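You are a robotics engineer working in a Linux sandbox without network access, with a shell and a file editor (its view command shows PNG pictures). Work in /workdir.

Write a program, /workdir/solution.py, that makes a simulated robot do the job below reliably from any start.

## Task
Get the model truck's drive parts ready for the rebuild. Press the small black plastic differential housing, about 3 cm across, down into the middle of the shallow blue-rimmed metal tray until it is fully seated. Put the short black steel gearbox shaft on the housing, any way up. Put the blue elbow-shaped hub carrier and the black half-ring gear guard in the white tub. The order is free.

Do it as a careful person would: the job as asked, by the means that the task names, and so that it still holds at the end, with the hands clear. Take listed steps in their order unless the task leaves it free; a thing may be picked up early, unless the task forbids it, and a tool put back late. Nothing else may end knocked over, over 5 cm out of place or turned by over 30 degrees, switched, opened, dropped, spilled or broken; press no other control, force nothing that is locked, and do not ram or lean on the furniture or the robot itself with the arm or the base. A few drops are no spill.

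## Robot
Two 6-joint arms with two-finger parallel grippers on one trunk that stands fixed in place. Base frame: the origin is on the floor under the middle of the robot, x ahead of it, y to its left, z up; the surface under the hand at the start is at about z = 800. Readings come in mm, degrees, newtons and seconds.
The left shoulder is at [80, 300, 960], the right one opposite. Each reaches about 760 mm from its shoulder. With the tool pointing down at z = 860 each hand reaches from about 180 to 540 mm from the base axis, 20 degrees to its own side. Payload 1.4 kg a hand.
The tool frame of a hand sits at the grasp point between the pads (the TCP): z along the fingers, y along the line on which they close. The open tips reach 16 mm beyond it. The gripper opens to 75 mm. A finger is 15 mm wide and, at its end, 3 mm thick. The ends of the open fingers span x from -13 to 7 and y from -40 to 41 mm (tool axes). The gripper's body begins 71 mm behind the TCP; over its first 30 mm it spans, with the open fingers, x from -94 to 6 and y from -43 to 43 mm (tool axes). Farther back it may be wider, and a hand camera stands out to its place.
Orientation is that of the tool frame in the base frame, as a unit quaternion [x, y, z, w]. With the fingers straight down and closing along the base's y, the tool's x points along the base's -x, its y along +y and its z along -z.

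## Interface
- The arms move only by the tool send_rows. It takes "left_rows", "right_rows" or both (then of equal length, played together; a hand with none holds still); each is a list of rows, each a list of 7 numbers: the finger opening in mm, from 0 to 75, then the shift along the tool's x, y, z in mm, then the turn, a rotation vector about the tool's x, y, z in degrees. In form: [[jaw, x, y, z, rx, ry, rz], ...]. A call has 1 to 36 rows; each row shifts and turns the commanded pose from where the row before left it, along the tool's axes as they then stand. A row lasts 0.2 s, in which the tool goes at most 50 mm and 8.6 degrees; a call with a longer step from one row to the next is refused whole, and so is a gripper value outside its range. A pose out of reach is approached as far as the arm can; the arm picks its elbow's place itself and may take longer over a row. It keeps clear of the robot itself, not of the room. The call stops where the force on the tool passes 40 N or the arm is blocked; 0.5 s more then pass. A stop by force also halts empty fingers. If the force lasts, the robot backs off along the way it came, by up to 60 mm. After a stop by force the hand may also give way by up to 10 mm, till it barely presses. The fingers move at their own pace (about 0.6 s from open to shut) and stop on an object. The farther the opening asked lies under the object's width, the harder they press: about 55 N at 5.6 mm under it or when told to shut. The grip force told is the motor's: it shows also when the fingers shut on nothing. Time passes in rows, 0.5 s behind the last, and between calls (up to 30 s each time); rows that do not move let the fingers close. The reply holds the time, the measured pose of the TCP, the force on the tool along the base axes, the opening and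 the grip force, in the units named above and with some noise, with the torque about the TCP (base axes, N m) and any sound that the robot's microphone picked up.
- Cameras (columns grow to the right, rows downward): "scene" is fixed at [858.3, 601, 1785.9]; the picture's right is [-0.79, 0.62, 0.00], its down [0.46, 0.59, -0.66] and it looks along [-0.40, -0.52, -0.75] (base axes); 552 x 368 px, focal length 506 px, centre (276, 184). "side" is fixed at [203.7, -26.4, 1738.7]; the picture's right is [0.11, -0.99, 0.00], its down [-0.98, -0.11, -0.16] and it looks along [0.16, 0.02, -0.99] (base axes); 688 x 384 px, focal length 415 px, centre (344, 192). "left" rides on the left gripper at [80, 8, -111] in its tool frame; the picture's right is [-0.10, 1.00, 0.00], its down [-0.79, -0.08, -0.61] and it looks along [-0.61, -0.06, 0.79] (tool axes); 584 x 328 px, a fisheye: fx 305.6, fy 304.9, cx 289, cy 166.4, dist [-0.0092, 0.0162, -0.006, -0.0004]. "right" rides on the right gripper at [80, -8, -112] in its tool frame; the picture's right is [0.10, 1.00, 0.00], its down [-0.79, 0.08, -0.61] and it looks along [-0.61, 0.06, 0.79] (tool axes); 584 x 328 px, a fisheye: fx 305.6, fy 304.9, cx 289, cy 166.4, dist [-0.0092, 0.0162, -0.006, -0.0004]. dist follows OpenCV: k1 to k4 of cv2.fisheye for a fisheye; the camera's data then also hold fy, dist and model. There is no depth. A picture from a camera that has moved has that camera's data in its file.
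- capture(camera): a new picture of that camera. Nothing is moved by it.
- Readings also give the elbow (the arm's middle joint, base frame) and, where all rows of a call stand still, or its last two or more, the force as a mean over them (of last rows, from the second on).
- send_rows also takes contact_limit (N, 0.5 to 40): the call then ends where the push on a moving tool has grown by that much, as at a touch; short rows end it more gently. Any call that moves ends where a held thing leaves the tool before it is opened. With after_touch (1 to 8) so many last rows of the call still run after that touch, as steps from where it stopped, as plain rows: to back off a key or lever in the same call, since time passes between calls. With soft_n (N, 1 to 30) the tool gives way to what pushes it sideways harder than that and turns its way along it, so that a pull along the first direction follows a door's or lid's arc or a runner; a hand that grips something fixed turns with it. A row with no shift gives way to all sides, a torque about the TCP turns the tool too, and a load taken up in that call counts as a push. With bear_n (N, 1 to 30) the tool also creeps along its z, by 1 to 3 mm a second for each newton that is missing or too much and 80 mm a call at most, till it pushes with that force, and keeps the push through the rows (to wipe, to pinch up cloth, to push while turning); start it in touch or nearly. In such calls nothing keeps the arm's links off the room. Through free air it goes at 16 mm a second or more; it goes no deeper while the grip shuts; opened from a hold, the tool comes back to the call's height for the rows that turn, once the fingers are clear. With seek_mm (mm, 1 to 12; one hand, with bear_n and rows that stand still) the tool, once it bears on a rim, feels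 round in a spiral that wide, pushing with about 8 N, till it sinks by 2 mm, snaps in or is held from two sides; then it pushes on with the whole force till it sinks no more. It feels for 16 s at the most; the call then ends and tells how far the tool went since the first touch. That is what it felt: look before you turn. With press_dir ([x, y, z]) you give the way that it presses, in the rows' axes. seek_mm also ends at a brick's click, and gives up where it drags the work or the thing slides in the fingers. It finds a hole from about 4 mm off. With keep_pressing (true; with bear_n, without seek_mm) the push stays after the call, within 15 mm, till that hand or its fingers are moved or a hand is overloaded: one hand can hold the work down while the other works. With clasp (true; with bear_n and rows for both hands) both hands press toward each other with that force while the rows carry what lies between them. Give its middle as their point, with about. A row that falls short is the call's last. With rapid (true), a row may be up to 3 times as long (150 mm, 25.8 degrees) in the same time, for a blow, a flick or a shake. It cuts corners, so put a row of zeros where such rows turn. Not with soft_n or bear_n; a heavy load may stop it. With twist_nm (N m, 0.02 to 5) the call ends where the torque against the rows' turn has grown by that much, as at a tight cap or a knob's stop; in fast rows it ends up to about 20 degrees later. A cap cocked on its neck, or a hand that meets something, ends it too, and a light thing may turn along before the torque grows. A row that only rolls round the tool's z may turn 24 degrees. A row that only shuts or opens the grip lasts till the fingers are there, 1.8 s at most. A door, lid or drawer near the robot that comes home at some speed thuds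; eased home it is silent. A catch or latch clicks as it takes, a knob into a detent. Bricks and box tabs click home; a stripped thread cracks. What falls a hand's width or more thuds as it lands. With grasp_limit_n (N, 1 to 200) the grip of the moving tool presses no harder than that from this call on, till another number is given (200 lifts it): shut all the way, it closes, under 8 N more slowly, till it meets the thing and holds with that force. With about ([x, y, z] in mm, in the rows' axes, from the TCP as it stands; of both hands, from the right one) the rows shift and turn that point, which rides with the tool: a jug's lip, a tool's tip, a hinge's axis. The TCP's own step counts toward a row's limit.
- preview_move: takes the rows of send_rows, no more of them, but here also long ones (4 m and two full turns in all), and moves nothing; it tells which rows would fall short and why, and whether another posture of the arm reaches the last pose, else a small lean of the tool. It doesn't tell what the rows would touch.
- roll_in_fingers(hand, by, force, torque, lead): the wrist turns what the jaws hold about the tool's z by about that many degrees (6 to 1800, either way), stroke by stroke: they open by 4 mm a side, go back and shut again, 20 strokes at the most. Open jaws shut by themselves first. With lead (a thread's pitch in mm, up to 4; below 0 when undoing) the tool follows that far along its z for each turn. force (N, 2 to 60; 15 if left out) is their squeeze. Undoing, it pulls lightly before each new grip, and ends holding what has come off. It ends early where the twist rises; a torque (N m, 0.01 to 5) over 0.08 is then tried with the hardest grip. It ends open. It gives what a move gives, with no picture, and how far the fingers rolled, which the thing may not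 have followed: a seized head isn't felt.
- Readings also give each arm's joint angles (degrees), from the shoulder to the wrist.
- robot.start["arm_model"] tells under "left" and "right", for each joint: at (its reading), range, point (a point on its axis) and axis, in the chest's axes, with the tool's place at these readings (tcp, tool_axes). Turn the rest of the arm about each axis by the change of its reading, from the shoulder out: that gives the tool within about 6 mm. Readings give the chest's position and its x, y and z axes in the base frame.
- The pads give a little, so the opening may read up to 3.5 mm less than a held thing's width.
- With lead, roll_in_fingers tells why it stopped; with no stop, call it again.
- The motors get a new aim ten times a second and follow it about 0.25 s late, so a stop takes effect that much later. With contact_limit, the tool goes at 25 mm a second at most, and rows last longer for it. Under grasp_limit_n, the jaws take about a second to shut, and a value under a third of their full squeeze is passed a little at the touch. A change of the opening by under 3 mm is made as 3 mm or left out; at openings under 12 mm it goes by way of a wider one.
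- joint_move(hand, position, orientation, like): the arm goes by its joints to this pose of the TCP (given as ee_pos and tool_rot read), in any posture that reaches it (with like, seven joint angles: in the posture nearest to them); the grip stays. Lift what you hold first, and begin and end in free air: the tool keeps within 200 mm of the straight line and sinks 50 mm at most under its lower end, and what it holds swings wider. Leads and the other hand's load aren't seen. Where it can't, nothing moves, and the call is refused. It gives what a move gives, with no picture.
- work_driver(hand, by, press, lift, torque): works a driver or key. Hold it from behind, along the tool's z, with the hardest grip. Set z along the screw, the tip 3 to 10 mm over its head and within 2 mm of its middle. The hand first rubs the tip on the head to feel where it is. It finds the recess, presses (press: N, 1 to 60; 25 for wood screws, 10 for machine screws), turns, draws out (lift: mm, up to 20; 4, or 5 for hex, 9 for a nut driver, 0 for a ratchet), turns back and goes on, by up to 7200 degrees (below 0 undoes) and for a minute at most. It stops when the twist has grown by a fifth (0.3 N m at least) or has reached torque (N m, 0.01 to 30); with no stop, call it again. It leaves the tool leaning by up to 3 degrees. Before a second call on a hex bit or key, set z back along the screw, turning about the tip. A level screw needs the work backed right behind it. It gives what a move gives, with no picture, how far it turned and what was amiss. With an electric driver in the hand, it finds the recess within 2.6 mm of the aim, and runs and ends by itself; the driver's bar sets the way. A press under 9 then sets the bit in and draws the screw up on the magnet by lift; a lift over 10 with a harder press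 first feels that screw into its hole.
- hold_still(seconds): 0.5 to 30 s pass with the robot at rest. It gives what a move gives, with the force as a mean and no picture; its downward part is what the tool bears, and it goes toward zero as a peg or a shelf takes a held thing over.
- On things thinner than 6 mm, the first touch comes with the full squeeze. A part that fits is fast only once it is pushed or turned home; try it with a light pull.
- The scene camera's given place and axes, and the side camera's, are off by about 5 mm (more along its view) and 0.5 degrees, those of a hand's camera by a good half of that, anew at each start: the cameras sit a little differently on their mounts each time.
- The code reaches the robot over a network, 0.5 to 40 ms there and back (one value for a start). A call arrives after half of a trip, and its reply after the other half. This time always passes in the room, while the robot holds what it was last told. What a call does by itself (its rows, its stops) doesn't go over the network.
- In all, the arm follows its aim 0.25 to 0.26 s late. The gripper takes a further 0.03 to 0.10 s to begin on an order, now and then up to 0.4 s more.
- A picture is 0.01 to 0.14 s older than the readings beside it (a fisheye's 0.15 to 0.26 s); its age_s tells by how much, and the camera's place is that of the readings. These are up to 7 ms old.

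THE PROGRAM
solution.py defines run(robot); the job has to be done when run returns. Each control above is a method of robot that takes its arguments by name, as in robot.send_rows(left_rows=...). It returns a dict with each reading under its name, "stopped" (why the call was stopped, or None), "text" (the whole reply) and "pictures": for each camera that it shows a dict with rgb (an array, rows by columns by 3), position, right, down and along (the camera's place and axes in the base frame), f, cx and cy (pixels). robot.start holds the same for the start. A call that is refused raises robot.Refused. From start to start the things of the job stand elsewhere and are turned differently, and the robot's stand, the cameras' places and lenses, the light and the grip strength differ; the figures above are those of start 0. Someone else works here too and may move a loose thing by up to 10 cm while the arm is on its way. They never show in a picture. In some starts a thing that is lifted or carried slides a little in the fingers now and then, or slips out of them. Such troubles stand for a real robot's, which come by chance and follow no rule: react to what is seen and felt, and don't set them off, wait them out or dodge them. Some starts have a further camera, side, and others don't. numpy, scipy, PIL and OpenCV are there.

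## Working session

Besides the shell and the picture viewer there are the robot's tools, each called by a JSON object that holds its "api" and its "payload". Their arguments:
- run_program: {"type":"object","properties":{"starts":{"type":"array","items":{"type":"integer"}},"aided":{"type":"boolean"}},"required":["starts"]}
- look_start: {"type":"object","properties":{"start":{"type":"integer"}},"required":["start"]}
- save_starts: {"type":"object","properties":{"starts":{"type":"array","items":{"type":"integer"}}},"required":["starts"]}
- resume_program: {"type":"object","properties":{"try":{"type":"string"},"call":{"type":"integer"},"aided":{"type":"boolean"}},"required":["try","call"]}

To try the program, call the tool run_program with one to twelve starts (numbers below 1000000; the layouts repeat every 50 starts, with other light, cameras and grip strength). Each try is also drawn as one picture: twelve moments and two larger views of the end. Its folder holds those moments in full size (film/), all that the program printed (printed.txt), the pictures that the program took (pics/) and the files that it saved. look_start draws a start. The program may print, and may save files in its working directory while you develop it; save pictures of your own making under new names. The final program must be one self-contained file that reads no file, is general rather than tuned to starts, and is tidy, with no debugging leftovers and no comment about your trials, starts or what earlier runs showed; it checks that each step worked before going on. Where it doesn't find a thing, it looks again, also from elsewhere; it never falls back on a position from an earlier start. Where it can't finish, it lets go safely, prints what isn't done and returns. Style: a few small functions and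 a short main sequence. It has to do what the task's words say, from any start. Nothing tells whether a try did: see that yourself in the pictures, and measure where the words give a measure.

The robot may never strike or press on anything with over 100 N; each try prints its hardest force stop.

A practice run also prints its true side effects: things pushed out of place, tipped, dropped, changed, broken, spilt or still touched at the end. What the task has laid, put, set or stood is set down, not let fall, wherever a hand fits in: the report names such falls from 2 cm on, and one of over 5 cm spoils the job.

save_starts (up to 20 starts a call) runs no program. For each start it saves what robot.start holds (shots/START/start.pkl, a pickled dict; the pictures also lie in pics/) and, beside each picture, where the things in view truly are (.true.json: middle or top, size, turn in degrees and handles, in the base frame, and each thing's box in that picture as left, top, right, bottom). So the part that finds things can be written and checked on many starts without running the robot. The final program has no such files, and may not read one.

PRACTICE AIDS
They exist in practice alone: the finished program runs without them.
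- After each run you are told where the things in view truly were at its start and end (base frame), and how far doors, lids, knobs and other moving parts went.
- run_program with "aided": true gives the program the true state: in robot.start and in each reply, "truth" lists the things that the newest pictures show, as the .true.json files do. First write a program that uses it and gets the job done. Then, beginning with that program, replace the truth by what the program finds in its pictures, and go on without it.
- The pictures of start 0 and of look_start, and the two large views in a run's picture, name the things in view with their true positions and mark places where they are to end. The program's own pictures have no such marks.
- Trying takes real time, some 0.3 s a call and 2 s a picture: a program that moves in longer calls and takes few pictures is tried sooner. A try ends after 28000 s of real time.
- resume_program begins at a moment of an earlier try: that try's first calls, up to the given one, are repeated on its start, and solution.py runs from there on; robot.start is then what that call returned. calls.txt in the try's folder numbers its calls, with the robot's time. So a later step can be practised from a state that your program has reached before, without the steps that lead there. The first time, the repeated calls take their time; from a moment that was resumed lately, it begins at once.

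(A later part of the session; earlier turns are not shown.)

```bash
cd /workdir; cat src/b_arm.py; cat src/c_see.py
```

```text
# ---------------------------------------------------------------- arms

SIDE = {'left': 1, 'right': -1}
LINKS, WRIST_TO_TCP = np.array([264.0, 252.3, 73.8]), np.array([44.0, 0.0, 166.5])
LOW, HIGH = np.array([-100, -20, 14, -68, -78, -112]), np.array([100, 150, 152, 98, 78, 112])
FRICTION = np.array([0.2, 0.6, 0.45, 0.4, 0.25, 0.3])
STIFFNESS = np.array([80, 80, 80, 10, 10, 10]) * 1000.0
HAND_WEIGHT_AT = np.array([-40.0, 0.0, -117.0])
FLEX, PLAY = np.array([0, 12, 3, 23, 0, 0]) * 1e-4, np.array([0.13, 0, 0, 0.12, 0.24, 0.14])


def shoulder(hand):
    return np.array([60.0, 300.0 * SIDE[hand], 960.0])


def forward(hand, q):
    """The tool's pose at these angles of the joints: swing, lift, bend, pitch, wave, roll."""
    swing, lift, bend, pitch, wave, roll = np.moveaxis(q, -1, 0)
    slopes = np.radians(np.stack([lift, lift - bend, lift - bend - pitch], -1))
    wrist = np.stack([20 + np.cos(slopes) @ LINKS, 0 * swing, np.sin(slopes) @ LINKS], -1)
    R = turn(Z, swing) @ turn(Y, bend + pitch - lift) @ turn(Z, wave) @ turn(Y, 90) @ turn(Z, roll)
    return shoulder(hand) + apply(turn(Z, swing), wrist) + R @ WRIST_TO_TCP, R


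def inverse(hand, p, R):
    """The joint angles for a pose; out of reach, the arm is straight."""
    w = p - R @ WRIST_TO_TCP - shoulder(hand)
    swing = np.arctan2(w[..., 1], w[..., 0])
    L = turn(Z, -np.degrees(swing)) @ R
    dip, (a, b, c) = np.arctan2(L[..., 2, 2], L[..., 0, 2]), LINKS
    r, z = np.hypot(w[..., 0], w[..., 1]) - 20 - c * np.cos(dip), w[..., 2] - c * np.sin(dip)
    bend = np.arccos(np.clip((r * r + z * z - a * a - b * b) / (2 * a * b), -1, 1))
    lift = np.arctan2(z, r) + np.arctan2(b * np.sin(bend), a + b * np.cos(bend))
    unrolled = L[..., 0, :] * np.sin(dip)[..., None] - L[..., 2, :] * np.cos(dip)[..., None]
    roll = np.arctan2(-unrolled[..., 1], unrolled[..., 0])
    return np.degrees(np.stack([swing, lift, bend, lift - bend - dip, np.arcsin(L[..., 1, 2]), roll], -1))


def levers(hand, q, point):
    """How far a point of the tool rises for a radian of each joint."""
    p, R = forward(hand, q[..., None, :] + np.eye(7, 6, -1) * 0.01)
    height = (p + R @ point)[..., 2]
    return (height[..., 1:] - height[..., :1]) / np.radians(0.01)


def sag(hand, q):
    """What the hand's weight adds to the joints' readings by flex and play."""
    lever = levers(hand, q, HAND_WEIGHT_AT)
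    return -lever * FLEX - np.tanh(lever / 8) * PLAY


def pointing(stance):
    """The tool's pose for a stance: the fingertips' x, y and z, the heading, and the fingers' tilt towards it."""
    R = turn(Z, stance[..., 3]) @ turn(Y, 180 - stance[..., 4])
    return stance[..., :3] - R @ TIP, R


class Arm:
    """One arm: its calibrated kinematics, and moves that allow for the friction of its soft joints."""

    def __init__(self, robot, hand):
        self.robot, self.hand = robot, hand
        self.jaw, self.load, self.q, self.slack = 75.0, None, None, np.zeros(6)
        self.read(robot.start)
        self.reset_aim()
        (p, R), picture = forward(hand, self.q), robot.start['pictures'][hand]
        self.home, self.warmth = self.q, wood_warmth(picture)
        self.mount = R.T @ (picture['position'] - p), R.T @ np.transpose([picture[key] for key in ('right', 'down', 'along')])
        self.correct(np.zeros(15))

    def correct(self, errors):
        """Takes on the errors of the joints' zeros, of the hand's place at home, and of the camera's turn and place."""
        self.offset = errors[:6]
        self.shift = errors[6:9] + forward(self.hand, self.home)[0] - self.bent(self.home)[0]
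        self.lens = self.mount[0] + errors[12:]
        self.lens_axes = Rotation.from_rotvec(errors[9:12], degrees=True).as_matrix() @ self.mount[1]

    def read(self, reply):
        q = inverse(self.hand, np.array(reply[self.hand + '_ee_pos']),
                    Rotation.from_quat(reply[self.hand + '_tool_rot']).as_matrix())
        if self.q is not None:
            self.slack[0] = np.clip(self.slack[0] + self.q[0] - q[0], -PLAY[0], PLAY[0])
        self.q, self.opening = q, reply[self.hand + '_opening']

    def reset_aim(self):
        self.aim, self.lag = self.q.copy(), np.array([-FRICTION, FRICTION])

    def bent(self, q):
        return forward(self.hand, q + self.offset + sag(self.hand, q + self.offset))

    def pose(self, q=None):
        p, R = self.bent((self.q if q is None else q) + self.slack)
        return p + self.shift, R

    def camera(self, q):
        p, R = self.bent(q)
        return p + self.shift + R @ self.lens, R @ self.lens_axes

    def stance(self):
        p, R = self.pose()
        heading = np.degrees(np.arctan2(-R[0, 1], R[1, 1]))
        forwards, _, up = turn(Z, -heading) @ R[:, 2]
        return np.r_[p + R @ TIP, heading, np.degrees(np.arctan2(forwards, -up))]

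    def joints(self, stance):
        p, R = pointing(stance)
        q = inverse(self.hand, p - self.shift, R)
        return q - sag(self.hand, q) - self.offset - self.slack

    def margin(self, stance):
        """Degrees left to the nearest joint limit."""
        p, R = pointing(stance)
        q = inverse(self.hand, p - self.shift, R) - self.offset
        return np.minimum(q - LOW, HIGH - q).min(-1)

    def raised(self, stance, height):
        """A stance above another, drawn in towards the shoulder so that it stays within reach."""
        inward = shoulder(self.hand)[:2] - stance[..., :2]
        shift = np.zeros_like(stance)
        shift[..., :2], shift[..., 2] = height ** 2 / 400 * inward / np.linalg.norm(inward, axis=-1, keepdims=True), height
        return stance + shift

    def route(self, corners):
        """Stances along straight lines from here through the corners, turning the way that the wrist allows."""
        corners = np.vstack([self.stance(), corners])
        x, y = (corners[:, :2] - shoulder(self.hand)[:2]).T
        bearing = np.degrees(np.arctan2(y, x))
        corners[:, 3] = bearing + wrap(corners[:, 3] - bearing)
        return np.vstack([np.linspace(a, b, int(np.abs((b - a) / [24, 24, 24, 4.5, 4.5]).max()) + 2)[1:]
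                          for a, b in zip(corners, corners[1:])])

    def send(self, aims, still=0, **options):
        p, R = forward(self.hand, np.vstack([self.aim, aims]))
        back = R[:-1].transpose(0, 2, 1)
        rows = np.c_[np.full(len(back), self.jaw), apply(back, np.diff(p, axis=0)),
                     Rotation.from_matrix(back @ R[1:]).as_rotvec(degrees=True)].tolist()
        rows += [[self.jaw, 0, 0, 0, 0, 0, 0]] * still
        self.aim = np.array(aims[-1])
        for i in range(0, len(rows), 36):
            reply = self.robot.send_rows(**{self.hand + '_rows': rows[i:i + 36]}, **options)
            self.read(reply)
            if reply['stopped'] or 'out of reach' in reply['text']:
                self.reset_aim()
                raise Setback(f"the {self.hand} arm stopped: {reply['stopped'] or 'out of reach'}")

    def between(self, start, end, step):
        """Joint angles from start to end, in steps that a row allows."""
        p, R = forward(self.hand, np.linspace(start, end, 11))
        angle = np.degrees(Rotation.from_matrix(R[:-1].transpose(0, 2, 1) @ R[1:]).magnitude().max())
        count = np.ceil(10 * max(np.linalg.norm(np.diff(p, axis=0), axis=1).max() / step, angle / 6, 0.01))
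        return np.linspace(start, end, int(count) + 1)[1:]

    def go(self, corners, step=40, still=0):
        """Passes through stances, aiming ahead of each joint by the lag that it last showed."""
        targets = np.clip(self.joints(self.route(corners)), LOW - 3, HIGH + 3)
        path = np.vstack([self.between(a, b, step) for a, b in zip([self.q, *targets], targets)])
        lag, last, way, aims = self.aim - self.q, self.q, np.zeros(6, int), []
        for q in path:
            going = np.abs(q - last) > 0.06
            way = np.where(going, np.sign(q - last), way).astype(int)
            lag = np.where(going, self.lag[(way > 0) * 1, range(6)], lag)
            last = np.where(going, q, last)
            aims.append(last + lag)
        self.send(aims, still)
        for j in np.flatnonzero(way):
            self.lag[int(way[j] > 0), j] = np.clip(self.aim[j] - self.q[j], -2.5, 2.5)

    def settle(self, stance, tolerance):
        self.go(stance, step=8)
        for _ in range(8):
            if np.linalg.norm((self.stance() - stance)[:3]) < tolerance:
                break
            self.send([self.aim + np.clip(0.7 * (self.joints(stance) - self.q), -1, 1)])
        TRACE('settle', _, (self.stance() - stance).round(1))

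    def press(self, force):
        """Pushes straight down with the fingertips, as near to the force as the joints' springs allow, and eases off."""
        rest, bend = self.aim, -np.degrees(levers(self.hand, self.q + self.offset, TIP) * force / STIFFNESS)
        aims = rest + np.linspace(0, 1, 16)[:, None] * bend
        p = forward(self.hand, aims)[0]
        allowed = ((np.linalg.norm(p - p[0], axis=1) < 75) & (np.abs(aims - rest).max(1) < 14)
                   & (aims > LOW - 3).all(1) & (aims < HIGH + 3).all(1))
        aims = aims[:max(np.cumprod(allowed).sum(), 1)]
        self.send(aims, still=3)
        TRACE('pressed', self, force * (len(aims) - 1) / 15)
        self.send(aims[::-1])

    def grip(self, jaw, **options):
        self.jaw = float(jaw)
        self.send([self.aim], still=2, **options)

    def look(self):
        return View(self, self.robot.capture(camera=self.hand)['pictures'][self.hand])


# ---------------------------------------------------------------- pictures

def blur(image, sigma):
    return cv2.GaussianBlur(image, (0, 0), sigma)


def wood_warmth(picture):
    """The ratio of red to blue that a camera gives the table, which fills most of its first picture."""
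    red, _, blue = blur(picture['rgb'].astype(np.float32) + 1, 1.5).reshape(-1, 3).T
    warmth = (red / blue)[red > np.percentile(red, 40)]
    counts, edges = np.histogram(np.log(warmth), 24, (0.15, 1.1))
    return np.median(warmth[np.abs(np.log(warmth) - edges[counts.argmax()] - 0.02) < 0.1])


class View:
    """A hand camera's picture, with the camera's place and maps of what is not bare wood."""

    def __init__(self, arm, picture):
        self.picture, self.hand, self.q = picture, arm.hand, arm.q + arm.slack
        (self.at, self.axes), (p, R) = arm.camera(self.q), arm.pose()
        self.free = 1 - self.paint([piece @ R.T + p for piece in hand_pieces(arm.opening)], 3)
        self.held = {arm.load.name: compose(arm.stance()[:4], arm.load.pose)} if arm.load else {}
        self.maps = self.colour_maps(arm.warmth)

    def lens_curve(self, angle):
        return np.polyval([*self.picture['dist'][::-1], 1], np.minimum(angle ** 2, 1.5))

    def pixels(self, points):
        c, v = self.picture, (points - self.at) @ self.axes
        r = np.hypot(v[..., 0], v[..., 1]) + 1e-9
        angle = np.arctan2(r, v[..., 2])
        uv = v[..., :2] * (angle * self.lens_curve(angle) / r)[..., None]
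        return (uv * [c['f'], c['fy']] + [c['cx'], c['cy']]).astype(np.float32)

    def rays(self, pixels):
        """Directions in the camera's own axes."""
        c = self.picture
        uv = (pixels - [c['cx'], c['cy']]) / [c['f'], c['fy']]
        r = np.hypot(*uv.T) + 1e-9
        angle = r / self.lens_curve(r / self.lens_curve(r))
        return np.c_[uv * (np.sin(angle) / r)[:, None], np.cos(angle)]

    def paint(self, pieces, border=0):
        mask = np.zeros(self.picture['rgb'].shape[:2], np.float32)
        for piece in pieces:
            if ((piece - self.at) @ self.axes[:, 2]).max() > 0:
                outline = self.pixels((piece[:, None] + piece).reshape(-1, 3) / 2)
                cv2.fillConvexPoly(mask, cv2.convexHull(outline.round().astype(np.int32)), 1)
        return cv2.dilate(mask, np.ones((2 * border + 1,) * 2))

    def colour_maps(self, usual):
        rgb = self.picture['rgb'].astype(np.float32) + 1
        red, blue, soft = rgb[..., 0], rgb[..., 2], blur(rgb, 1.5)
        warmth, grey = soft[..., 0] / soft[..., 2], usual / 1.45
        wood = np.median(soft[(np.abs(warmth / usual - 1) < 0.1) & (soft[..., 0] > 60)], axis=0)
        bare = (np.abs(warmth * wood[2] / wood[0] - 1) < 0.18) & (soft[..., 0] > 0.45 * wood[0])
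        bare = cv2.erode(bare.astype(np.float32), np.ones((5, 5)))[..., None]
        ground = (blur(rgb * bare, 6) + 0.01 * wood) / (blur(bare, 6)[..., None] + 0.01)
        tint = 3 * red - 2 * blue * ground[..., 0] / ground[..., 2]
        unlike_wood = ramp(tint / blur(red, 0.8), 0.7, 0.15)
        blueness = ramp((blue * grey - 1.3 * red) / wood[0], 0.05, 0.25)
        return {'cover': np.maximum(ramp(red / ground[..., 0], 0.78, 0.3), unlike_wood), 'blue': blueness, 'light': rgb.max(2),
                'white': unlike_wood * (1 - blueness) * ramp(blue / wood[2], 0.6, 1.0),
                'black': unlike_wood * (1 - blueness) * ramp(red / ground[..., 0], 0.65, 0.45)}

    def evidence(self, name, things):
        """Where the picture could show this thing, how far the other things let each pixel count, and where it has the thing's colour."""
        others = {other: pose for other, pose in {**things, **self.held}.items() if other != name}
        seen = self.maps['white' if name == 'tub' else 'cover'].copy()
        free = self.free * (1 - self.paint([piece for other in others for piece in placed(SCREENS[other], others[other])], 2))
        if name == 'tub':
            free *= 1 - self.maps['black']
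        if 'tray' in others:
            inside = self.paint(placed(TRAY_MOUTH, others['tray'])) > 0
            if (inside * free).sum() > 50:
                light = self.maps['light'] / np.median(self.maps['light'][inside * free > 0])
                unlike_floor = np.maximum(ramp(light, 0.7, 0.45), ramp(light, 1.3, 1.6)) * (1 - self.maps['blue']) * inside
                seen[inside] = cv2.morphologyEx(unlike_floor, cv2.MORPH_CLOSE, np.ones((5, 5)))[inside]
            free *= np.maximum(inside, 1 - self.paint(placed(OUTLINES['tray'], others['tray']), 2))
        return np.dstack([seen, free, self.maps[COLOURS.get(name, ['cover'])[0]]])

    def sample(self, image, points):
        return cv2.remap(image, self.pixels(points), None, cv2.INTER_LINEAR)


class Patch:
    """An undistorted cut-out of a view's evidence around a point."""

    def __init__(self, view, evidence, centre, radius):
        distance = np.linalg.norm(centre - view.at)
        along = (centre - view.at) / distance
        right = np.cross(view.axes[:, 1], along)
        right /= np.linalg.norm(right)
        self.at, self.axes = view.at, np.c_[right, np.cross(along, right), along]
        self.f = min(view.picture['f'], 45 * distance / radius)
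        self.half = int(radius * self.f / distance)
        v, u = np.mgrid[-self.half:self.half + 1, -self.half:self.half + 1] / self.f
        self.points = view.at + np.dstack([u, v, np.ones_like(u)]) @ self.axes.T
        self.seen, self.free, self.colour = np.moveaxis(view.sample(evidence, self.points), -1, 0)

    def draw(self, pieces):
        size = 2 * self.half + 1
        image = np.zeros((4 * size, 4 * size), np.uint8)
        for piece in pieces:
            v = (piece - self.at) @ self.axes
            uv = (v[:, :2] / np.maximum(v[:, 2:], 10) * self.f + self.half) * 4 + 1.5
            cv2.fillConvexPoly(image, cv2.convexHull((uv * 16).astype(np.int32)), 255, shift=4)
        return blur(cv2.resize(image, (size, size), interpolation=cv2.INTER_AREA).astype(np.float32) / 255, 0.9)

    def compare(self, name, pose):
        """How badly the thing's outline and colour match at this pose, and how much of the outline is in sight."""
        drawn = self.draw(placed(OUTLINES[name], pose))
        near = cv2.dilate(drawn, np.ones((self.half // 4 | 1,) * 2))
        error = (drawn - self.seen) ** 2 * self.free
        areas = [((part * self.free).sum() + 1, part) for part in (drawn, near - drawn)]
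        outline = sum((error * part).sum() / area for area, part in areas)
        colour = (drawn * self.free * self.colour).sum() / areas[0][0]
        in_sight = min(area / (part.sum() + 3) for area, part in areas)
        return outline + 0.3 * (ramp(colour, COLOURS[name][1], 0) + ramp(in_sight, 0.45, 0.25)), in_sight


def patches(shown, name, pose, count):
    """Cut-outs from the nearest views that have the thing in sight; shown pairs views with their evidence."""
    centre, chosen = np.vstack(placed(OUTLINES[name], pose)).mean(0), []
    for view, evidence in sorted(shown, key=lambda pair: np.linalg.norm(pair[0].at - centre)):
        patch = Patch(view, evidence, centre, RADIUS[name] * 1.2 + 8)
        if patch.compare(name, pose)[1] > 0.45:
            chosen.append(patch)
        if len(chosen) == count:
            break
    return chosen


def mismatch(cutouts, name, pose):
    return np.mean([patch.compare(name, pose)[0] for patch in cutouts]) + 0.1 / len(cutouts) if cutouts else 1.0


def fit(cutouts, name, start, spread=(10, 10, 2, 30)):
    """The pose near the start at which the thing's outline matches the cut-outs best."""
    def misfit(pose):
        pieces = placed(OUTLINES[name], pose)
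        return np.concatenate([((p.draw(pieces) - p.seen) * p.free).ravel() for p in cutouts] + [(pose - start) / spread])
    pose = np.array(start, float)
    for _ in range(12):
        J = np.array([(misfit(pose + d) - misfit(pose - d)) / (2 * d.sum()) for d in np.diag([0.4, 0.4, 0.4, 1.5])])
        step = np.linalg.solve(J @ J.T, -J @ misfit(pose))
        pose += 1.3 * step
        if np.abs(step).max() < 0.1:
            break
    return pose


def best_turn(cutouts, name, spot):
    """The thing's best mismatch and pose on a spot, whichever way it is turned."""
    middle, score = np.r_[BLOB_MIDDLE.get(name, (0, 0)), 0, 0], lambda pose: mismatch(cutouts, name, pose)
    for tries in (1, 3):
        turned = compose(spot + grid([0], [0], [0], range(0, 360, 360 if name == 'tub' else 20)), -middle)
        pose = min((fit(cutouts, name, guess) for guess in sorted(turned, key=score)[:tries]), key=score)
        spot = compose(pose, middle)
    return score(pose), pose


def mosaic(shown, points):
    """The evidence of all views at these points, nearer views counting more."""
    total, weights = np.zeros((3, *points.shape[:-1]), np.float32), 1e-3
    for view, evidence in shown:
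        values = np.moveaxis(view.sample(evidence, points), -1, 0)
        weight = values[1] * (300 / np.linalg.norm(points - view.at, axis=-1)) ** 4
        total, weights = total + weight * values, weights + weight
    return total / weights


def search(views, name, things):
    """Looks for a thing all over the work area. Gives its pose, or None."""
    shown = [(view, view.evidence(name, things)) for view in views]
    height = np.vstack(OUTLINES[name])[:, 2].mean()
    points = grid(np.arange(140, 790, 3), np.arange(-360, 360, 3), [TABLE + height]).reshape(-1, 240, 3)
    (seen, _, colour), size = mosaic(shown, points), RADIUS[name] / 9
    blobs = (blur(seen, size) - 1.3 * blur(seen, 2.5 * size)) * np.sqrt(blur(colour, 2.5 * size))
    peaks = (blobs == cv2.dilate(blobs, np.ones((9, 9)))) & (blobs > 0.003)
    found = [best_turn(patches(shown, name, np.array([x, y, TABLE, 0]), 4), name, np.array([x, y, TABLE, 0]))
             for x, y, _ in points[peaks][np.argsort(-blobs[peaks])[:5]]]
    score, pose = min(found, key=lambda pair: pair[0], default=(1, None))
    TRACE('search', name, sorted(found, key=lambda pair: pair[0]))
    return fit(patches(shown, name, pose, 6), name, pose) if score < MATCH[name] else None


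BLOB_MIDDLE = {'shaft': (-7, 0), 'guard': (-4, 6), 'carrier': (-4, 0)}
COLOURS = {'tub': ('white', 0.5), 'tray': ('blue', 0.1), 'carrier': ('blue', 0.3), 'guard': ('black', 0.22),
           'housing': ('black', 0.15), 'shaft': ('black', 0.06)}
MATCH = {'tub': 0.3, 'tray': 0.25, 'carrier': 0.3, 'guard': 0.35, 'housing': 0.3, 'shaft': 0.3}


# ---------------------------------------------------------------- calibration

# Likely errors of an arm: its joints' zeros, its place, its camera's turn and place; and those of a single reading.
PRIOR = np.repeat([0.3, 4, 4, 0.3, 2.5], 3)
JITTER = np.array([0.07, 0.03, 0.03, 0.05, 0.1, 0.05])
OPEN_TIPS = np.array([[4.6, 39.4, 13.3], [4.6, -39.4, 13.3]])


def feature_pairs(views):
    """Features seen in two views: the numbers of both views, and the rays from both."""
    sift, features, pairs = cv2.SIFT_create(contrastThreshold=0.02), [], []
    for view in views:
        grey = (255 * (cv2.cvtColor(view.picture['rgb'], cv2.COLOR_RGB2GRAY) / 255) ** 0.7).astype(np.uint8)
        keys, marks = sift.detectAndCompute(grey, cv2.erode(view.free.astype(np.uint8), np.ones((15, 15))))
        features.append((view.rays(np.array([key.pt for key in keys]) - 0.25), np.sqrt(marks / marks.sum(1, keepdims=True))))
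    for a, (rays_a, marks_a) in enumerate(features):
        for b, (rays_b, marks_b) in enumerate(features[:a]):
            likeness = marks_a @ marks_b.T
            best, (second, first) = likeness.argmax(1), np.partition(likeness, -2, 1)[:, -2:].T
            good = (1 - first < 0.56 * (1 - second)) & (likeness.argmax(0)[best] == np.arange(len(best)))
            pairs.append(np.c_[np.tile([a, b], (good.sum(), 1)), rays_a[good], rays_b[best[good]]])
    return np.vstack(pairs)


def fingertip_rays(arm, views):
    """The directions in which an arm's camera sees its open fingertips: they stay covered in all its pictures."""
    covered = np.percentile([view.maps['cover'] for view in views], 20, axis=0) > 0.5
    pixels = np.argwhere(cv2.morphologyEx(covered.astype(np.uint8), cv2.MORPH_OPEN, np.ones((3, 3))))[:, ::-1]
    view = views[0]
    tips = [np.average(pixels, 0, (np.hypot(*(pixels - near).T) < 25) * np.exp((near[1] - pixels[:, 1]) / 3))
            for near in view.pixels(view.at + (OPEN_TIPS - arm.lens) @ arm.lens_axes @ view.axes.T)]
    return view.rays(np.array(tips))


def crossing(pairs, at, axes):
    """The angle by which the two rays of each pair miss each other, and the point where they come closest."""
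    a, b = pairs[:, :2].astype(int).T
    u, v, base = apply(axes[a], pairs[:, 2:5]), apply(axes[b], pairs[:, 5:]), at[b] - at[a]
    m, n, normal = np.cross(base, u), np.cross(base, v), np.cross(u, v)
    miss = np.degrees((m * v).sum(1) / np.sqrt((m * m + n * n).sum(1)))
    return miss, at[a] + u * ((n * normal).sum(1) / ((normal * normal).sum(1) + 1e-9))[:, None]


def calibrate(arms, views):
    """Finds the arms' errors that make the views agree. Gives the points in the room that the views share."""
    readings, pairs, shared = np.array([view.q for view in views]), feature_pairs(views), len(arms) * len(PRIOR)
    owned = [np.array([view.hand == arm.hand for view in views]) for arm in arms]
    tips = np.vstack([fingertip_rays(arm, [view for view in views if view.hand == arm.hand]) for arm in arms])

    def cameras(unknowns):
        q = readings + np.resize(unknowns[shared:], readings.shape) * JITTER
        at, axes = np.zeros((len(views), 3)), np.zeros((len(views), 3, 3))
        for arm, own, errors in zip(arms, owned, unknowns[:shared].reshape(len(arms), -1)):
            arm.correct(errors * PRIOR)
            at[own], axes[own] = arm.camera(q[own])
        return at, axes

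    def cost(unknowns, scale):
        miss = crossing(pairs, *cameras(unknowns))[0] / scale
        ways = np.vstack([(OPEN_TIPS - arm.lens) @ arm.lens_axes for arm in arms])
        miss = np.r_[miss, np.tile(np.cross(tips, ways / np.linalg.norm(ways, axis=1, keepdims=True)).ravel() / 0.002, 8)]
        return np.r_[np.sign(miss) * np.sqrt(2 * np.log1p(miss ** 2 / 2)), unknowns]

    unknowns = np.zeros(shared)
    for scale in (2, 0.7, 0.25):
        unknowns = least_squares(cost, unknowns, args=(scale,), method='lm', ftol=1e-4).x
    pairs = pairs[np.abs(crossing(pairs, *cameras(unknowns))[0]) < 0.5]
    unknowns = least_squares(cost, np.r_[unknowns, np.zeros(readings.size)], args=(0.08,), method='lm', ftol=1e-3).x
    at, axes = cameras(unknowns)
    for i, view in enumerate(views):
        view.at, view.axes = at[i], axes[i]
    miss, points = crossing(pairs, at, axes)
    TRACE('calibrate', unknowns[:shared].reshape(2, -1) * PRIOR, (np.abs(miss) < 0.15).sum())
    return points[np.abs(miss) < 0.15]
```

```bash
cd /workdir; cat src/d_plan.py; cat src/e_job.py; cat dev/wrap.py dev/build.py dev/rep.py
```

```text
# ---------------------------------------------------------------- planning

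def grasps(*rows):
    """Rows of the fingertips' x, y, z and heading in the thing's frame and its width there, each also turned round."""
    return np.array([(x, y, z, heading + flip, width) for x, y, z, heading, width in rows for flip in (0, 180)], float)


GRASPS = {'carrier': grasps((-3, 1, 8, 0, 31), (-7, 13, 8, 90, 24)),
          'guard': grasps(*[(*arc(20, 4, -4.5, [angle])[0], 13.5, angle + 90, 2) for angle in range(20, 200, 40)]),
          'housing': grasps((0, 1.5, 5, 0, 14.3)),
          'shaft': grasps((-8, 0, 5, 0, 8.8))}
BASES = {'carrier': 'tub', 'guard': 'tub', 'housing': 'tray', 'shaft': 'housing'}
SHAFT_SEAT = np.array([1.5, 0, 13, 180])
TILTS = np.array([0, 10, 20, 27, 34, 40, 45])
PLAY_TO_TAKE, PLAY_TO_LEAVE, HOVER = 16, 7, 70
Load = namedtuple('Load', 'name pose tilt width')


def clearance(stances, opening, points):
    """How far the hand stays from the points at each stance."""
    gaps = []
    for chunk in np.array_split(stances, len(stances) // 200 + 1):
        p, R = pointing(chunk)
        v = np.moveaxis((points - p[:, None]) @ R, -1, 0)
        back, thick = (np.interp(v[Z], FINGER[:, 0], column) for column in FINGER.T[1:])
        beyond = [[np.maximum(0.7 * (back - v[X]), v[X] - 6), 0.9 * (np.abs(v[Y]) - opening / 2 - thick), np.abs(v[Z] + 26) - 42]]
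        beyond += [[np.maximum(low[i] - v[i], v[i] - high[i]) for i in range(3)] for low, high in BOXES]
        beyond = np.array(beyond, np.float32)
        gap = np.linalg.norm(np.maximum(beyond, 0), axis=1) + np.minimum(beyond.max(1), 0)
        gaps.append(gap.min((0, 2), initial=50))
    return np.concatenate(gaps)


def distance(points, others):
    """The level distance from each point to the nearest of the others."""
    return cKDTree(others[:, :2]).query(points[..., :2])[0]


def stances_for(poses, grasp, tilts):
    tips = compose(np.reshape(poses, (-1, 4)), grasp[:4])
    return np.c_[np.repeat(tips, np.size(tilts), 0), np.tile(tilts, len(tips))]


def effort(scene, arm, name, poses, holds, tilts, play):
    """What it costs the arm to hold the thing at each pose, by each grasp, at each tilt; infinite where it can't."""
    points, costs = scene.obstacles(name), []
    points = points[distance(points, poses) < 60 + 2 * (points[:, 2] - TABLE)]
    for grasp in holds:
        stances = stances_for(poses, grasp, tilts)
        margin = np.minimum(arm.margin(stances), arm.margin(arm.raised(stances, HOVER)) + 3)
        gap = np.full(len(stances), -np.inf)
        gap[margin > 0] = clearance(stances[margin > 0], grasp[4] + play, points)
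        cost = 6 * np.exp(-np.maximum(margin, 0) / 7) + 12 * np.exp(-np.maximum(gap, -5) / 4) + (stances[:, 4] / 35) ** 2
        costs.append(np.where(gap > -5, cost, np.inf).reshape(len(poses), -1))
    return np.stack(costs, 1)


def tub_places(scene, name):
    """Poses in the tub, best on its floor and beside what is already there, and a cost for each."""
    outline = edge_points(OUTLINES[name]) * [1, 1, 0]
    poses = grid(range(-30, 31, 6), range(-30, 31, 6), [TUB_FLOOR], range(0, 360, 20))
    feet = poses[:, None, :3] + outline @ turn(Z, poses[:, 3]).transpose(0, 2, 1)
    inside = np.hypot(feet[..., 0], feet[..., 1]).max(1) < TUB_FLOOR_RADIUS - 2
    poses, feet = poses[inside], feet[inside]
    costs = 2 * ramp(np.hypot(*feet.mean(1)[:, :2].T), 25, 0)
    for other, pose in scene.stowed.items():
        on_top = distance(feet, edge_points(placed(OUTLINES[other], pose))).min(1) < 2
        poses[on_top, 2] += 12
        costs = 3.0 * on_top
    drops = ((2, 0), (8, 1), (15, 3), (28, 15), (40, 30))
    return np.vstack([poses + [0, 0, drop, 0] for drop, _ in drops]), np.concatenate([costs + cost for _, cost in drops])


def end_places(scene, name):
    """Poses in which the thing may end, relative to its base, and a cost for each."""
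    if name == 'housing':
        return grid([0], [0], [TRAY_FLOOR], range(0, 360, 10)), 0
    return (SHAFT_SEAT[None], 0) if name == 'shaft' else tub_places(scene, name)


def free_places(scene, name):
    """Poses on bare table, well away from other things, from which the thing can be taken anew."""
    spots = grid(range(280, 480, 20), range(-160, 161, 20), [scene.level + 1, ], [0])
    room = distance(spots, scene.obstacles(name))
    spots = spots[np.argsort(np.hypot(spots[:, 0] - 380, spots[:, 1]) / 8 - np.minimum(room, 70))[:4]]
    return (spots[:, None] + grid([0], [0], [0], range(0, 360, 15))).reshape(-1, 4)


def plan(scene, name):
    """The arm, grasp and tilt for the thing's next move, and its base and place: where it ends, or on the table on the way."""
    base, spots, options = BASES[name], free_places(scene, name), []
    ends, penalty = end_places(scene, name)

    def reach(arm, holds, tilts):
        return (effort(scene, arm, name, compose(scene.things[base], ends), holds, tilts, PLAY_TO_LEAVE) + np.reshape(penalty, (-1, 1, 1)),
                effort(scene, arm, name, spots, holds, tilts, PLAY_TO_TAKE))

    tables = {arm: reach(arm, GRASPS[name], TILTS) for arm in scene.arms}
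    onward = np.min([(aside + home.min(0)).min((1, 2)) for home, aside in tables.values()], 0)
    for arm in [arm for arm in scene.arms if arm.load] or scene.arms:
        if arm.load:
            holds, tilts, taking = np.r_[relative(np.zeros(4), arm.load.pose), arm.load.width][None], [arm.load.tilt], 0
            home, aside = reach(arm, holds, tilts)
        else:
            holds, tilts, (home, aside) = GRASPS[name], TILTS, tables[arm]
            taking = effort(scene, arm, name, scene.things[name][None], holds, tilts, PLAY_TO_TAKE)
        for target, places, costs in ((base, ends, home), (None, spots, aside + onward[:, None, None] + 3)):
            i, j, k = np.unravel_index((costs + taking).argmin(), costs.shape)
            options.append(((costs + taking).min(), arm, holds[j], tilts[k], target, places[i]))
    cost, *choice = min(options, key=lambda option: option[0])
    TRACE('plan', name, cost, *choice)
    if np.isinf(cost):
        raise Setback(f'the {name} cannot be brought to the {base}')
    return choice


# ---------------------------------------------------------------- the job

# Stances of the left hand; the right hand's are their mirror images.
PARKED = np.array([290, 390, 940, 20, 0])
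SURVEY = np.array([(330, 230, 967, -30, 0), (230, 100, 957, -50, -5), (300, -10, 937, -15, 5), (420, -40, 937, 10, 20),
                   (500, 40, 937, -40, 20), (480, 160, 947, -90, 10), (380, 130, 917, -130, 5), (350, 50, 910, -75, 25),
                   (430, 80, 910, -25, 35), (400, 100, 910, 40, 10), (450, 150, 927, 0, 10), (300, 150, 910, 10, 20)])
GRIP_FORCE = 14


def mirrored(arm, stance):
    return stance * [1, SIDE[arm.hand], 1, SIDE[arm.hand], 1]


class Scene:
    """The arms, and what is known about the table."""

    def __init__(self, robot):
        self.arms = [Arm(robot, hand) for hand in SIDE]
        self.things, self.stowed, self.views = {}, {}, []
        self.clutter, self.level, self.pressed = np.zeros((0, 3)), TABLE, False

    def obstacles(self, name=None):
        pieces = [placed(SOLIDS[other], pose) for other, pose in self.things.items() if other != name]
        if 'tub' in self.things:
            pieces += [placed(SOLIDS[other], compose(self.things['tub'], pose)) for other, pose in self.stowed.items()]
        return np.vstack([self.clutter, *map(edge_points, pieces)])

    def missing(self):
        held = [arm.load.name for arm in self.arms if arm.load]
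        return [name for name in OUTLINES if name not in [*self.things, *self.stowed, *held]]


def travel(scene, arm, stance):
    """Takes the hand to a stance by the lowest way that clears everything, with the other hand out of the way."""
    for other in scene.arms:
        if other is not arm and np.linalg.norm((other.stance() - mirrored(other, PARKED))[:3]) > 30:
            glide(scene, other, mirrored(other, PARKED))
    glide(scene, arm, stance)


def glide(scene, arm, stance):
    start, points = arm.stance(), scene.obstacles()
    for height in range(int(TABLE + 45), 950, 15):
        corners = [arm.raised(end, max(height - end[2], 0)) for end in (start, stance)]
        route = arm.route(corners)
        route = route[route[:, 2] > height - 3]
        under = points[distance(points, route) < 55] if len(route) else points[:0]
        if clearance(route, 40, points).min(initial=50) > 18 and under[:, 2].max(initial=0) < route[:, 2].min(initial=height) - 28:
            break
    arm.go([*corners, stance], still=2)


def look_around(scene, arm, stances):
    for stance in stances:
        travel(scene, arm, mirrored(arm, stance))
        yield arm.look()


def find_missing(scene, views):
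    for name in scene.missing():
        pose = search(views, name, scene.things)
        if pose is not None:
            scene.things[name] = pose


def map_clutter(scene, views, points):
    """Notes what else covers the table, and the points that rise above it there."""
    shown = [(view, view.evidence('clutter', scene.things)) for view in views]
    cells = grid(range(150, 830, 8), range(-420, 420, 8), [TABLE])
    cells = cells[mosaic(shown, cells[None])[0][0] > 0.7] + 6 * UP
    points = points[(points[:, 2] > TABLE + 12) & (points[:, 2] < TABLE + 200) & (points[:, 0] > 450)]
    points = points[(distance(points, cells) < 6) & (cKDTree(points).query(points, 3)[0][:, 2] < 12)]
    known = scene.obstacles()
    scene.clutter = np.vstack([part[distance(part, known) > 10] for part in (cells, points)])


def survey(scene):
    """Looks over the table with both hands, calibrates the arms, and finds the things."""
    views = []
    for arm in scene.arms:
        views += look_around(scene, arm, SURVEY)
    points = calibrate(scene.arms, views)
    find_missing(scene, views)
    map_clutter(scene, views, points)
    TRACE('survey', scene)


def look_again(scene, names):
    """Finds those of the things that are not where they were: in the last picture, or else from all round."""
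    def lost():
        return [name for name in names if name in scene.missing()]

    find_missing(scene, scene.views[-1:])
    views = []
    for arm in sorted(scene.arms, key=lambda arm: arm.stance()[0], reverse=True):
        if lost():
            views += look_around(scene, arm, SURVEY[[2, 3, 5, 7, 10]])
            find_missing(scene, views)
    if lost():
        raise Setback('cannot see the ' + ' or the '.join(lost()))


def refit(scene, name, views, start, spread=(5, 5, 0.5, 15)):
    """The pose near the start that the views give a thing, or None if the last of them does not show it there."""
    shown = [(view, view.evidence(name, scene.things)) for view in views]
    cutouts = [patch for pair in shown for patch in patches([pair], name, start, 1)]
    pose = fit(cutouts, name, start, spread)
    score = mismatch(cutouts[-1:], name, pose)
    TRACE('refit', name, start, pose, score, cutouts)
    return pose if score < 0.7 else None


def locate(scene, arm, name):
    """Takes a further picture and updates the thing's pose from all pictures of this approach."""
    scene.views.append(arm.look())
    old = scene.things.pop(name)
    new = refit(scene, name, scene.views, old)
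    if new is not None:
        scene.things[name] = new
    if new is None or np.linalg.norm((new - old)[:2]) > 10:
        raise Setback(f'the {name} is not where it was')


def approach(scene, arm, guide, target, heights):
    """Comes down on a stance in stages; before each, a look at the guiding thing corrects the target."""
    scene.views = []
    travel(scene, arm, arm.raised(target(), heights[0]))
    for height in heights[1:]:
        if guide:
            locate(scene, arm, guide)
        arm.go(arm.raised(target(), height), step=15, still=2)
    arm.settle(target() + [0, 0, heights[-1], 0, 0], 1.5)
    arm.settle(target(), 0.8)


def check_load(scene, arm):
    """Looks at what the hand holds and notes how it lies in the fingers."""
    here, view = arm.stance()[:4], arm.look()
    pose = refit(scene, arm.load.name, [view], view.held[arm.load.name], (3, 3, 0.3, 10))
    TRACE('load', arm, pose)


def pick(scene, arm, name, grasp, tilt):
    arm.jaw = grasp[4] + PLAY_TO_TAKE
    approach(scene, arm, name, lambda: stances_for(scene.things[name], grasp, tilt)[0], (HOVER, 25, 6))
    arm.grip(0, grasp_limit_n=GRIP_FORCE)
    TRACE('gripped', arm, name, grasp)
    scene.things.pop(name)
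    if abs(arm.opening - grasp[4]) > 5:
        arm.grip(grasp[4] + PLAY_TO_TAKE)
        raise Setback(f'missed the {name}')
    arm.load = Load(name, relative(np.zeros(4), grasp), tilt, grasp[4])
    arm.go(arm.raised(arm.stance(), 30), step=12, still=2)
    check_load(scene, arm)


def place(scene, arm, base, pose):
    """Sets the load down at a pose that is given relative to a base, or to the room if there is none."""
    name = arm.load.name

    def end():
        return compose(scene.things[base], pose) if base else pose

    def target():
        return stances_for(end(), relative(np.zeros(4), arm.load.pose), arm.load.tilt)[0]

    approach(scene, arm, 'tray' if base == 'housing' else base, target, (88 - pose[2] + TUB_FLOOR, 6) if base == 'tub' else (HOVER, 30, 6))
    TRACE('placed', arm, name)
    if base == 'tray':
        arm.go(target() - [0, 0, 3, 0, 0], step=2)
        arm.press(28)
        scene.pressed = True
    arm.grip(arm.load.width + PLAY_TO_LEAVE)
    arm.load = None
    if base == 'tub':
        scene.stowed[name] = pose * [1, 1, 0, 1] + [0, 0, TUB_FLOOR, 0]
    else:
        scene.things[name] = end()
    bottom, scene.views = arm.stance(), []
    arm.go([arm.raised(bottom, height) for height in (20, 45, 90 if base == 'tub' else 50)], step=15, still=2)
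    TRACE('released', arm, name)
    if base != 'tub':
        for height in (50, 100, 150):
            arm.go(arm.raised(bottom, height), still=2)
            scene.views.append(arm.look())
            refit(scene, name, scene.views, scene.things[name])


def is_done(scene, name):
    if BASES[name] == 'tub':
        return name in scene.stowed
    if name not in scene.things or BASES[name] not in scene.things:
        return False
    x, y, z, _ = relative(scene.things[name], scene.things[BASES[name]])
    return scene.pressed and np.hypot(x, y) < (4 if name == 'housing' else 8)


def advance(scene, name):
    """Brings the thing one move nearer to its place."""
    look_again(scene, (name, BASES[name]))
    arm, grasp, tilt, base, pose = plan(scene, name)
    if not arm.load:
        pick(scene, arm, name, grasp, tilt)
    place(scene, arm, base, pose)


def run(robot):
    scene = Scene(robot)
    survey(scene)
    for name in ('guard', 'carrier', 'housing', 'shaft'):
        for _ in range(3):
            if is_done(scene, name):
                break
            try:
                advance(scene, name)
            except Setback as setback:
                print(setback)
    for arm in scene.arms:
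        glide(scene, arm, mirrored(arm, PARKED))
"""dev wrapper: logs, truth comparison"""
import sys; sys.path.insert(0,'/workdir/dev')
import build, core, pickle, time, traceback, numpy as np
from kin import Logged
np.set_printoptions(suppress=True,linewidth=220,precision=1)
TN={'tub':('screw tub',0),'tray':('blue parts tray top',0),'carrier':('blue hub carrier',0),'guard':('gear guard',0),'housing':('differential housing',-45),'shaft':('gearbox shaft',-62)}
def truth(r):
    T={t['name']+(' top' if 'top' in t else ''):t for t in r.get('truth',[])}; out={}
    for k,(n,dy) in TN.items():
        if n in T: t=T[n]; P=t.get('centre',t.get('top')); out[k]=np.array([P[0],P[1],t['foot_top_z'][0] if 'centre' in t else P[2]-2,t['yaw']+dy,t.get('tilt',0)],float)
    return out
class Robot(Logged):
    def __init__(s,r): super().__init__(r); s.T=truth(r.start); s.n=0; s.pics=0; s.last=r.start
    def __getattr__(s,n):
        f=Logged.__getattr__(s,n)
        def g(**k):
            r=f(**k); s.n+=1
            s.T.update(truth(r))
            if n=='capture': s.pics+=1
            else:
                s.last=r
                ex=[l for l in r['text'].split('\n') if not l.startswith(('t:','left','right','chest'))and l.strip()]
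                if ex and (r['stopped'] or any(w in ' '.join(ex) for w in ('ound','lick','hud'))): print('  !',s.n,r['stopped'],' '.join(ex)[:200])
            return r
        return g
def err(robot,name,p):
    if name not in robot.T or p is None: return ''
    t=robot.T[name]; e=p-t[:4]; e[3]=core.wrap(e[3]) if name!='tub' else 0
    return f'err {e} tilt {t[4]:.0f}'
def tracer(robot):
    def T(k,*a):
        tag=f'c{robot.n} p{robot.pics-1}'
        if k=='survey':
            sc=a[0]; print(tag,'survey',len(sc.clutter),*[f'\n   {n} {p} {err(robot,n,p)}' for n,p in sc.things.items()]); robot.note(kind='survey',things=dict(sc.things),clutter=sc.clutter)
        elif k=='calibrate': robot.note(kind='cal',errors=a[0])
        elif k=='search': print(tag,'search',a[0],[(round(float(s),2),p.round().tolist()) for s,p in a[1][:2]]) if robot.pics>24 else None
        elif k=='plan': print(tag,'PLAN',a[0],round(a[1],1),a[2].hand,*a[3:])
        elif k=='refit':
            print(tag,' refit',a[0],'d',a[2]-a[1],'s %.2f'%a[3],len(a[4]),err(robot,a[0],a[2])); robot.note(kind='refit',name=a[0],start=a[1],pose=a[2],truth=dict(robot.T))
        elif k=='settle':
            if a[0]>=7: print(tag,' unsettled',a[1])
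        elif k=='gripped': print(tag,' gripped',a[0].opening,core.relative(robot.T[a[1]][:4],a[0].stance()[:4])-core.relative(np.zeros(4),a[2]) if robot.T else '')
        elif k=='pressed': print(tag,' pressed %.0f'%a[1],robot.last[a[0].hand+'_force'])
        elif k=='load': print(tag,' load',None if a[1] is None else core.relative(a[1],a[0].stance()[:4])-a[0].load.pose)
        elif k=='placed' and robot.T: print(tag,' in hand',core.relative(robot.T[a[1]][:4],a[0].stance()[:4])-a[0].load.pose,'tilt',robot.T[a[1]][4],'open',a[0].opening)
        elif k=='released' and robot.T:
            b=core.BASES[a[1]]
            print(tag,' released',a[1],'rel',core.relative(robot.T[a[1]][:4],robot.T[b][:4]),'tilt',robot.T[a[1]][4])
    return T
def run(robot,main=None):
    sys.stdout=open('trace.txt','w',buffering=1); robot=Robot(robot); core.TRACE=tracer(robot); t0=time.time()
    try: (main or core.run)(robot)
    except Exception: traceback.print_exc(file=sys.stdout)
    finally: robot.save(); print('calls',robot.n,'pics',robot.pics,'t',robot.last['t'],'real %.0f'%(time.time()-t0))
import glob
open('/workdir/dev/core.py','w').write(''.join(open(f).read() for f in sorted(glob.glob('/workdir/src/*.py'))))
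"""replay a wrap log offline: views (with calibration as in the run), truth at each picture"""
import sys; sys.path.insert(0,'/workdir/dev')
import build, core, pickle, time
from core import *
from wrap import truth
from data import show
np.set_printoptions(suppress=True,linewidth=220,precision=1)
core.TRACE=lambda *a:None
class R: pass
def replay(run,survey=True):
    L=pickle.load(open(f'/workdir/runs/{run}/log.pkl','rb')); r=R(); r.start=L[0][2]; arms={h:Arm(r,h) for h in SIDE}; V=[]; T=truth(r.start); notes=[]
    cal=[k['errors'] for n,k,_ in L if n=='note' and k['kind']=='cal']
    if cal:
        for a,e in zip(arms.values(),cal[0]): a.correct(e)
    for n,k,rep in L:
        if n=='send_rows':
            for h,a in arms.items():
                if h+'_rows' in k: a.read(rep)
        if n=='capture' and k['camera'] in SIDE:
            h=k['camera']; T={**T,**truth(rep)}; v=View(arms[h],rep['pictures'][h]); v.T=T; v.stance=arms[h].stance(); v.tool=arms[h].pose(); v.opening=arms[h].opening; V.append(v)
        if n=='note': notes.append((len(V)-1,k))
    return arms,V,notes
def gam(im,g=.65): return (255*(im/255)**g)
def outline(v,pieces,im,z=1,col=(255,0,0),off=(0,0)):
    for pc in pieces:
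        cv2.polylines(im,[cv2.convexHull((((v.pixels(pc)-off)+.5)*z-.5).round().astype(np.int32))],True,col,1)
def crop(v,centre,r=40,size=240,draw=(),key=None):
    c=v.pixels(np.array(centre,float)); h=int(r*305/np.linalg.norm(centre-v.at)); x0,y0=(c-h).astype(int)
    src=gam(v.picture['rgb']).astype('u1') if key is None else (np.dstack([key]*3)*255).astype('u1')
    z=size/(2*h); im=cv2.warpAffine(src,np.array([[z,0,(-x0+.5)*z-.5],[0,z,(-y0+.5)*z-.5]]),(size,size),flags=cv2.INTER_CUBIC)
    for pcs,col in draw: outline(v,pcs,im,z,col,(x0,y0))
    return im
```

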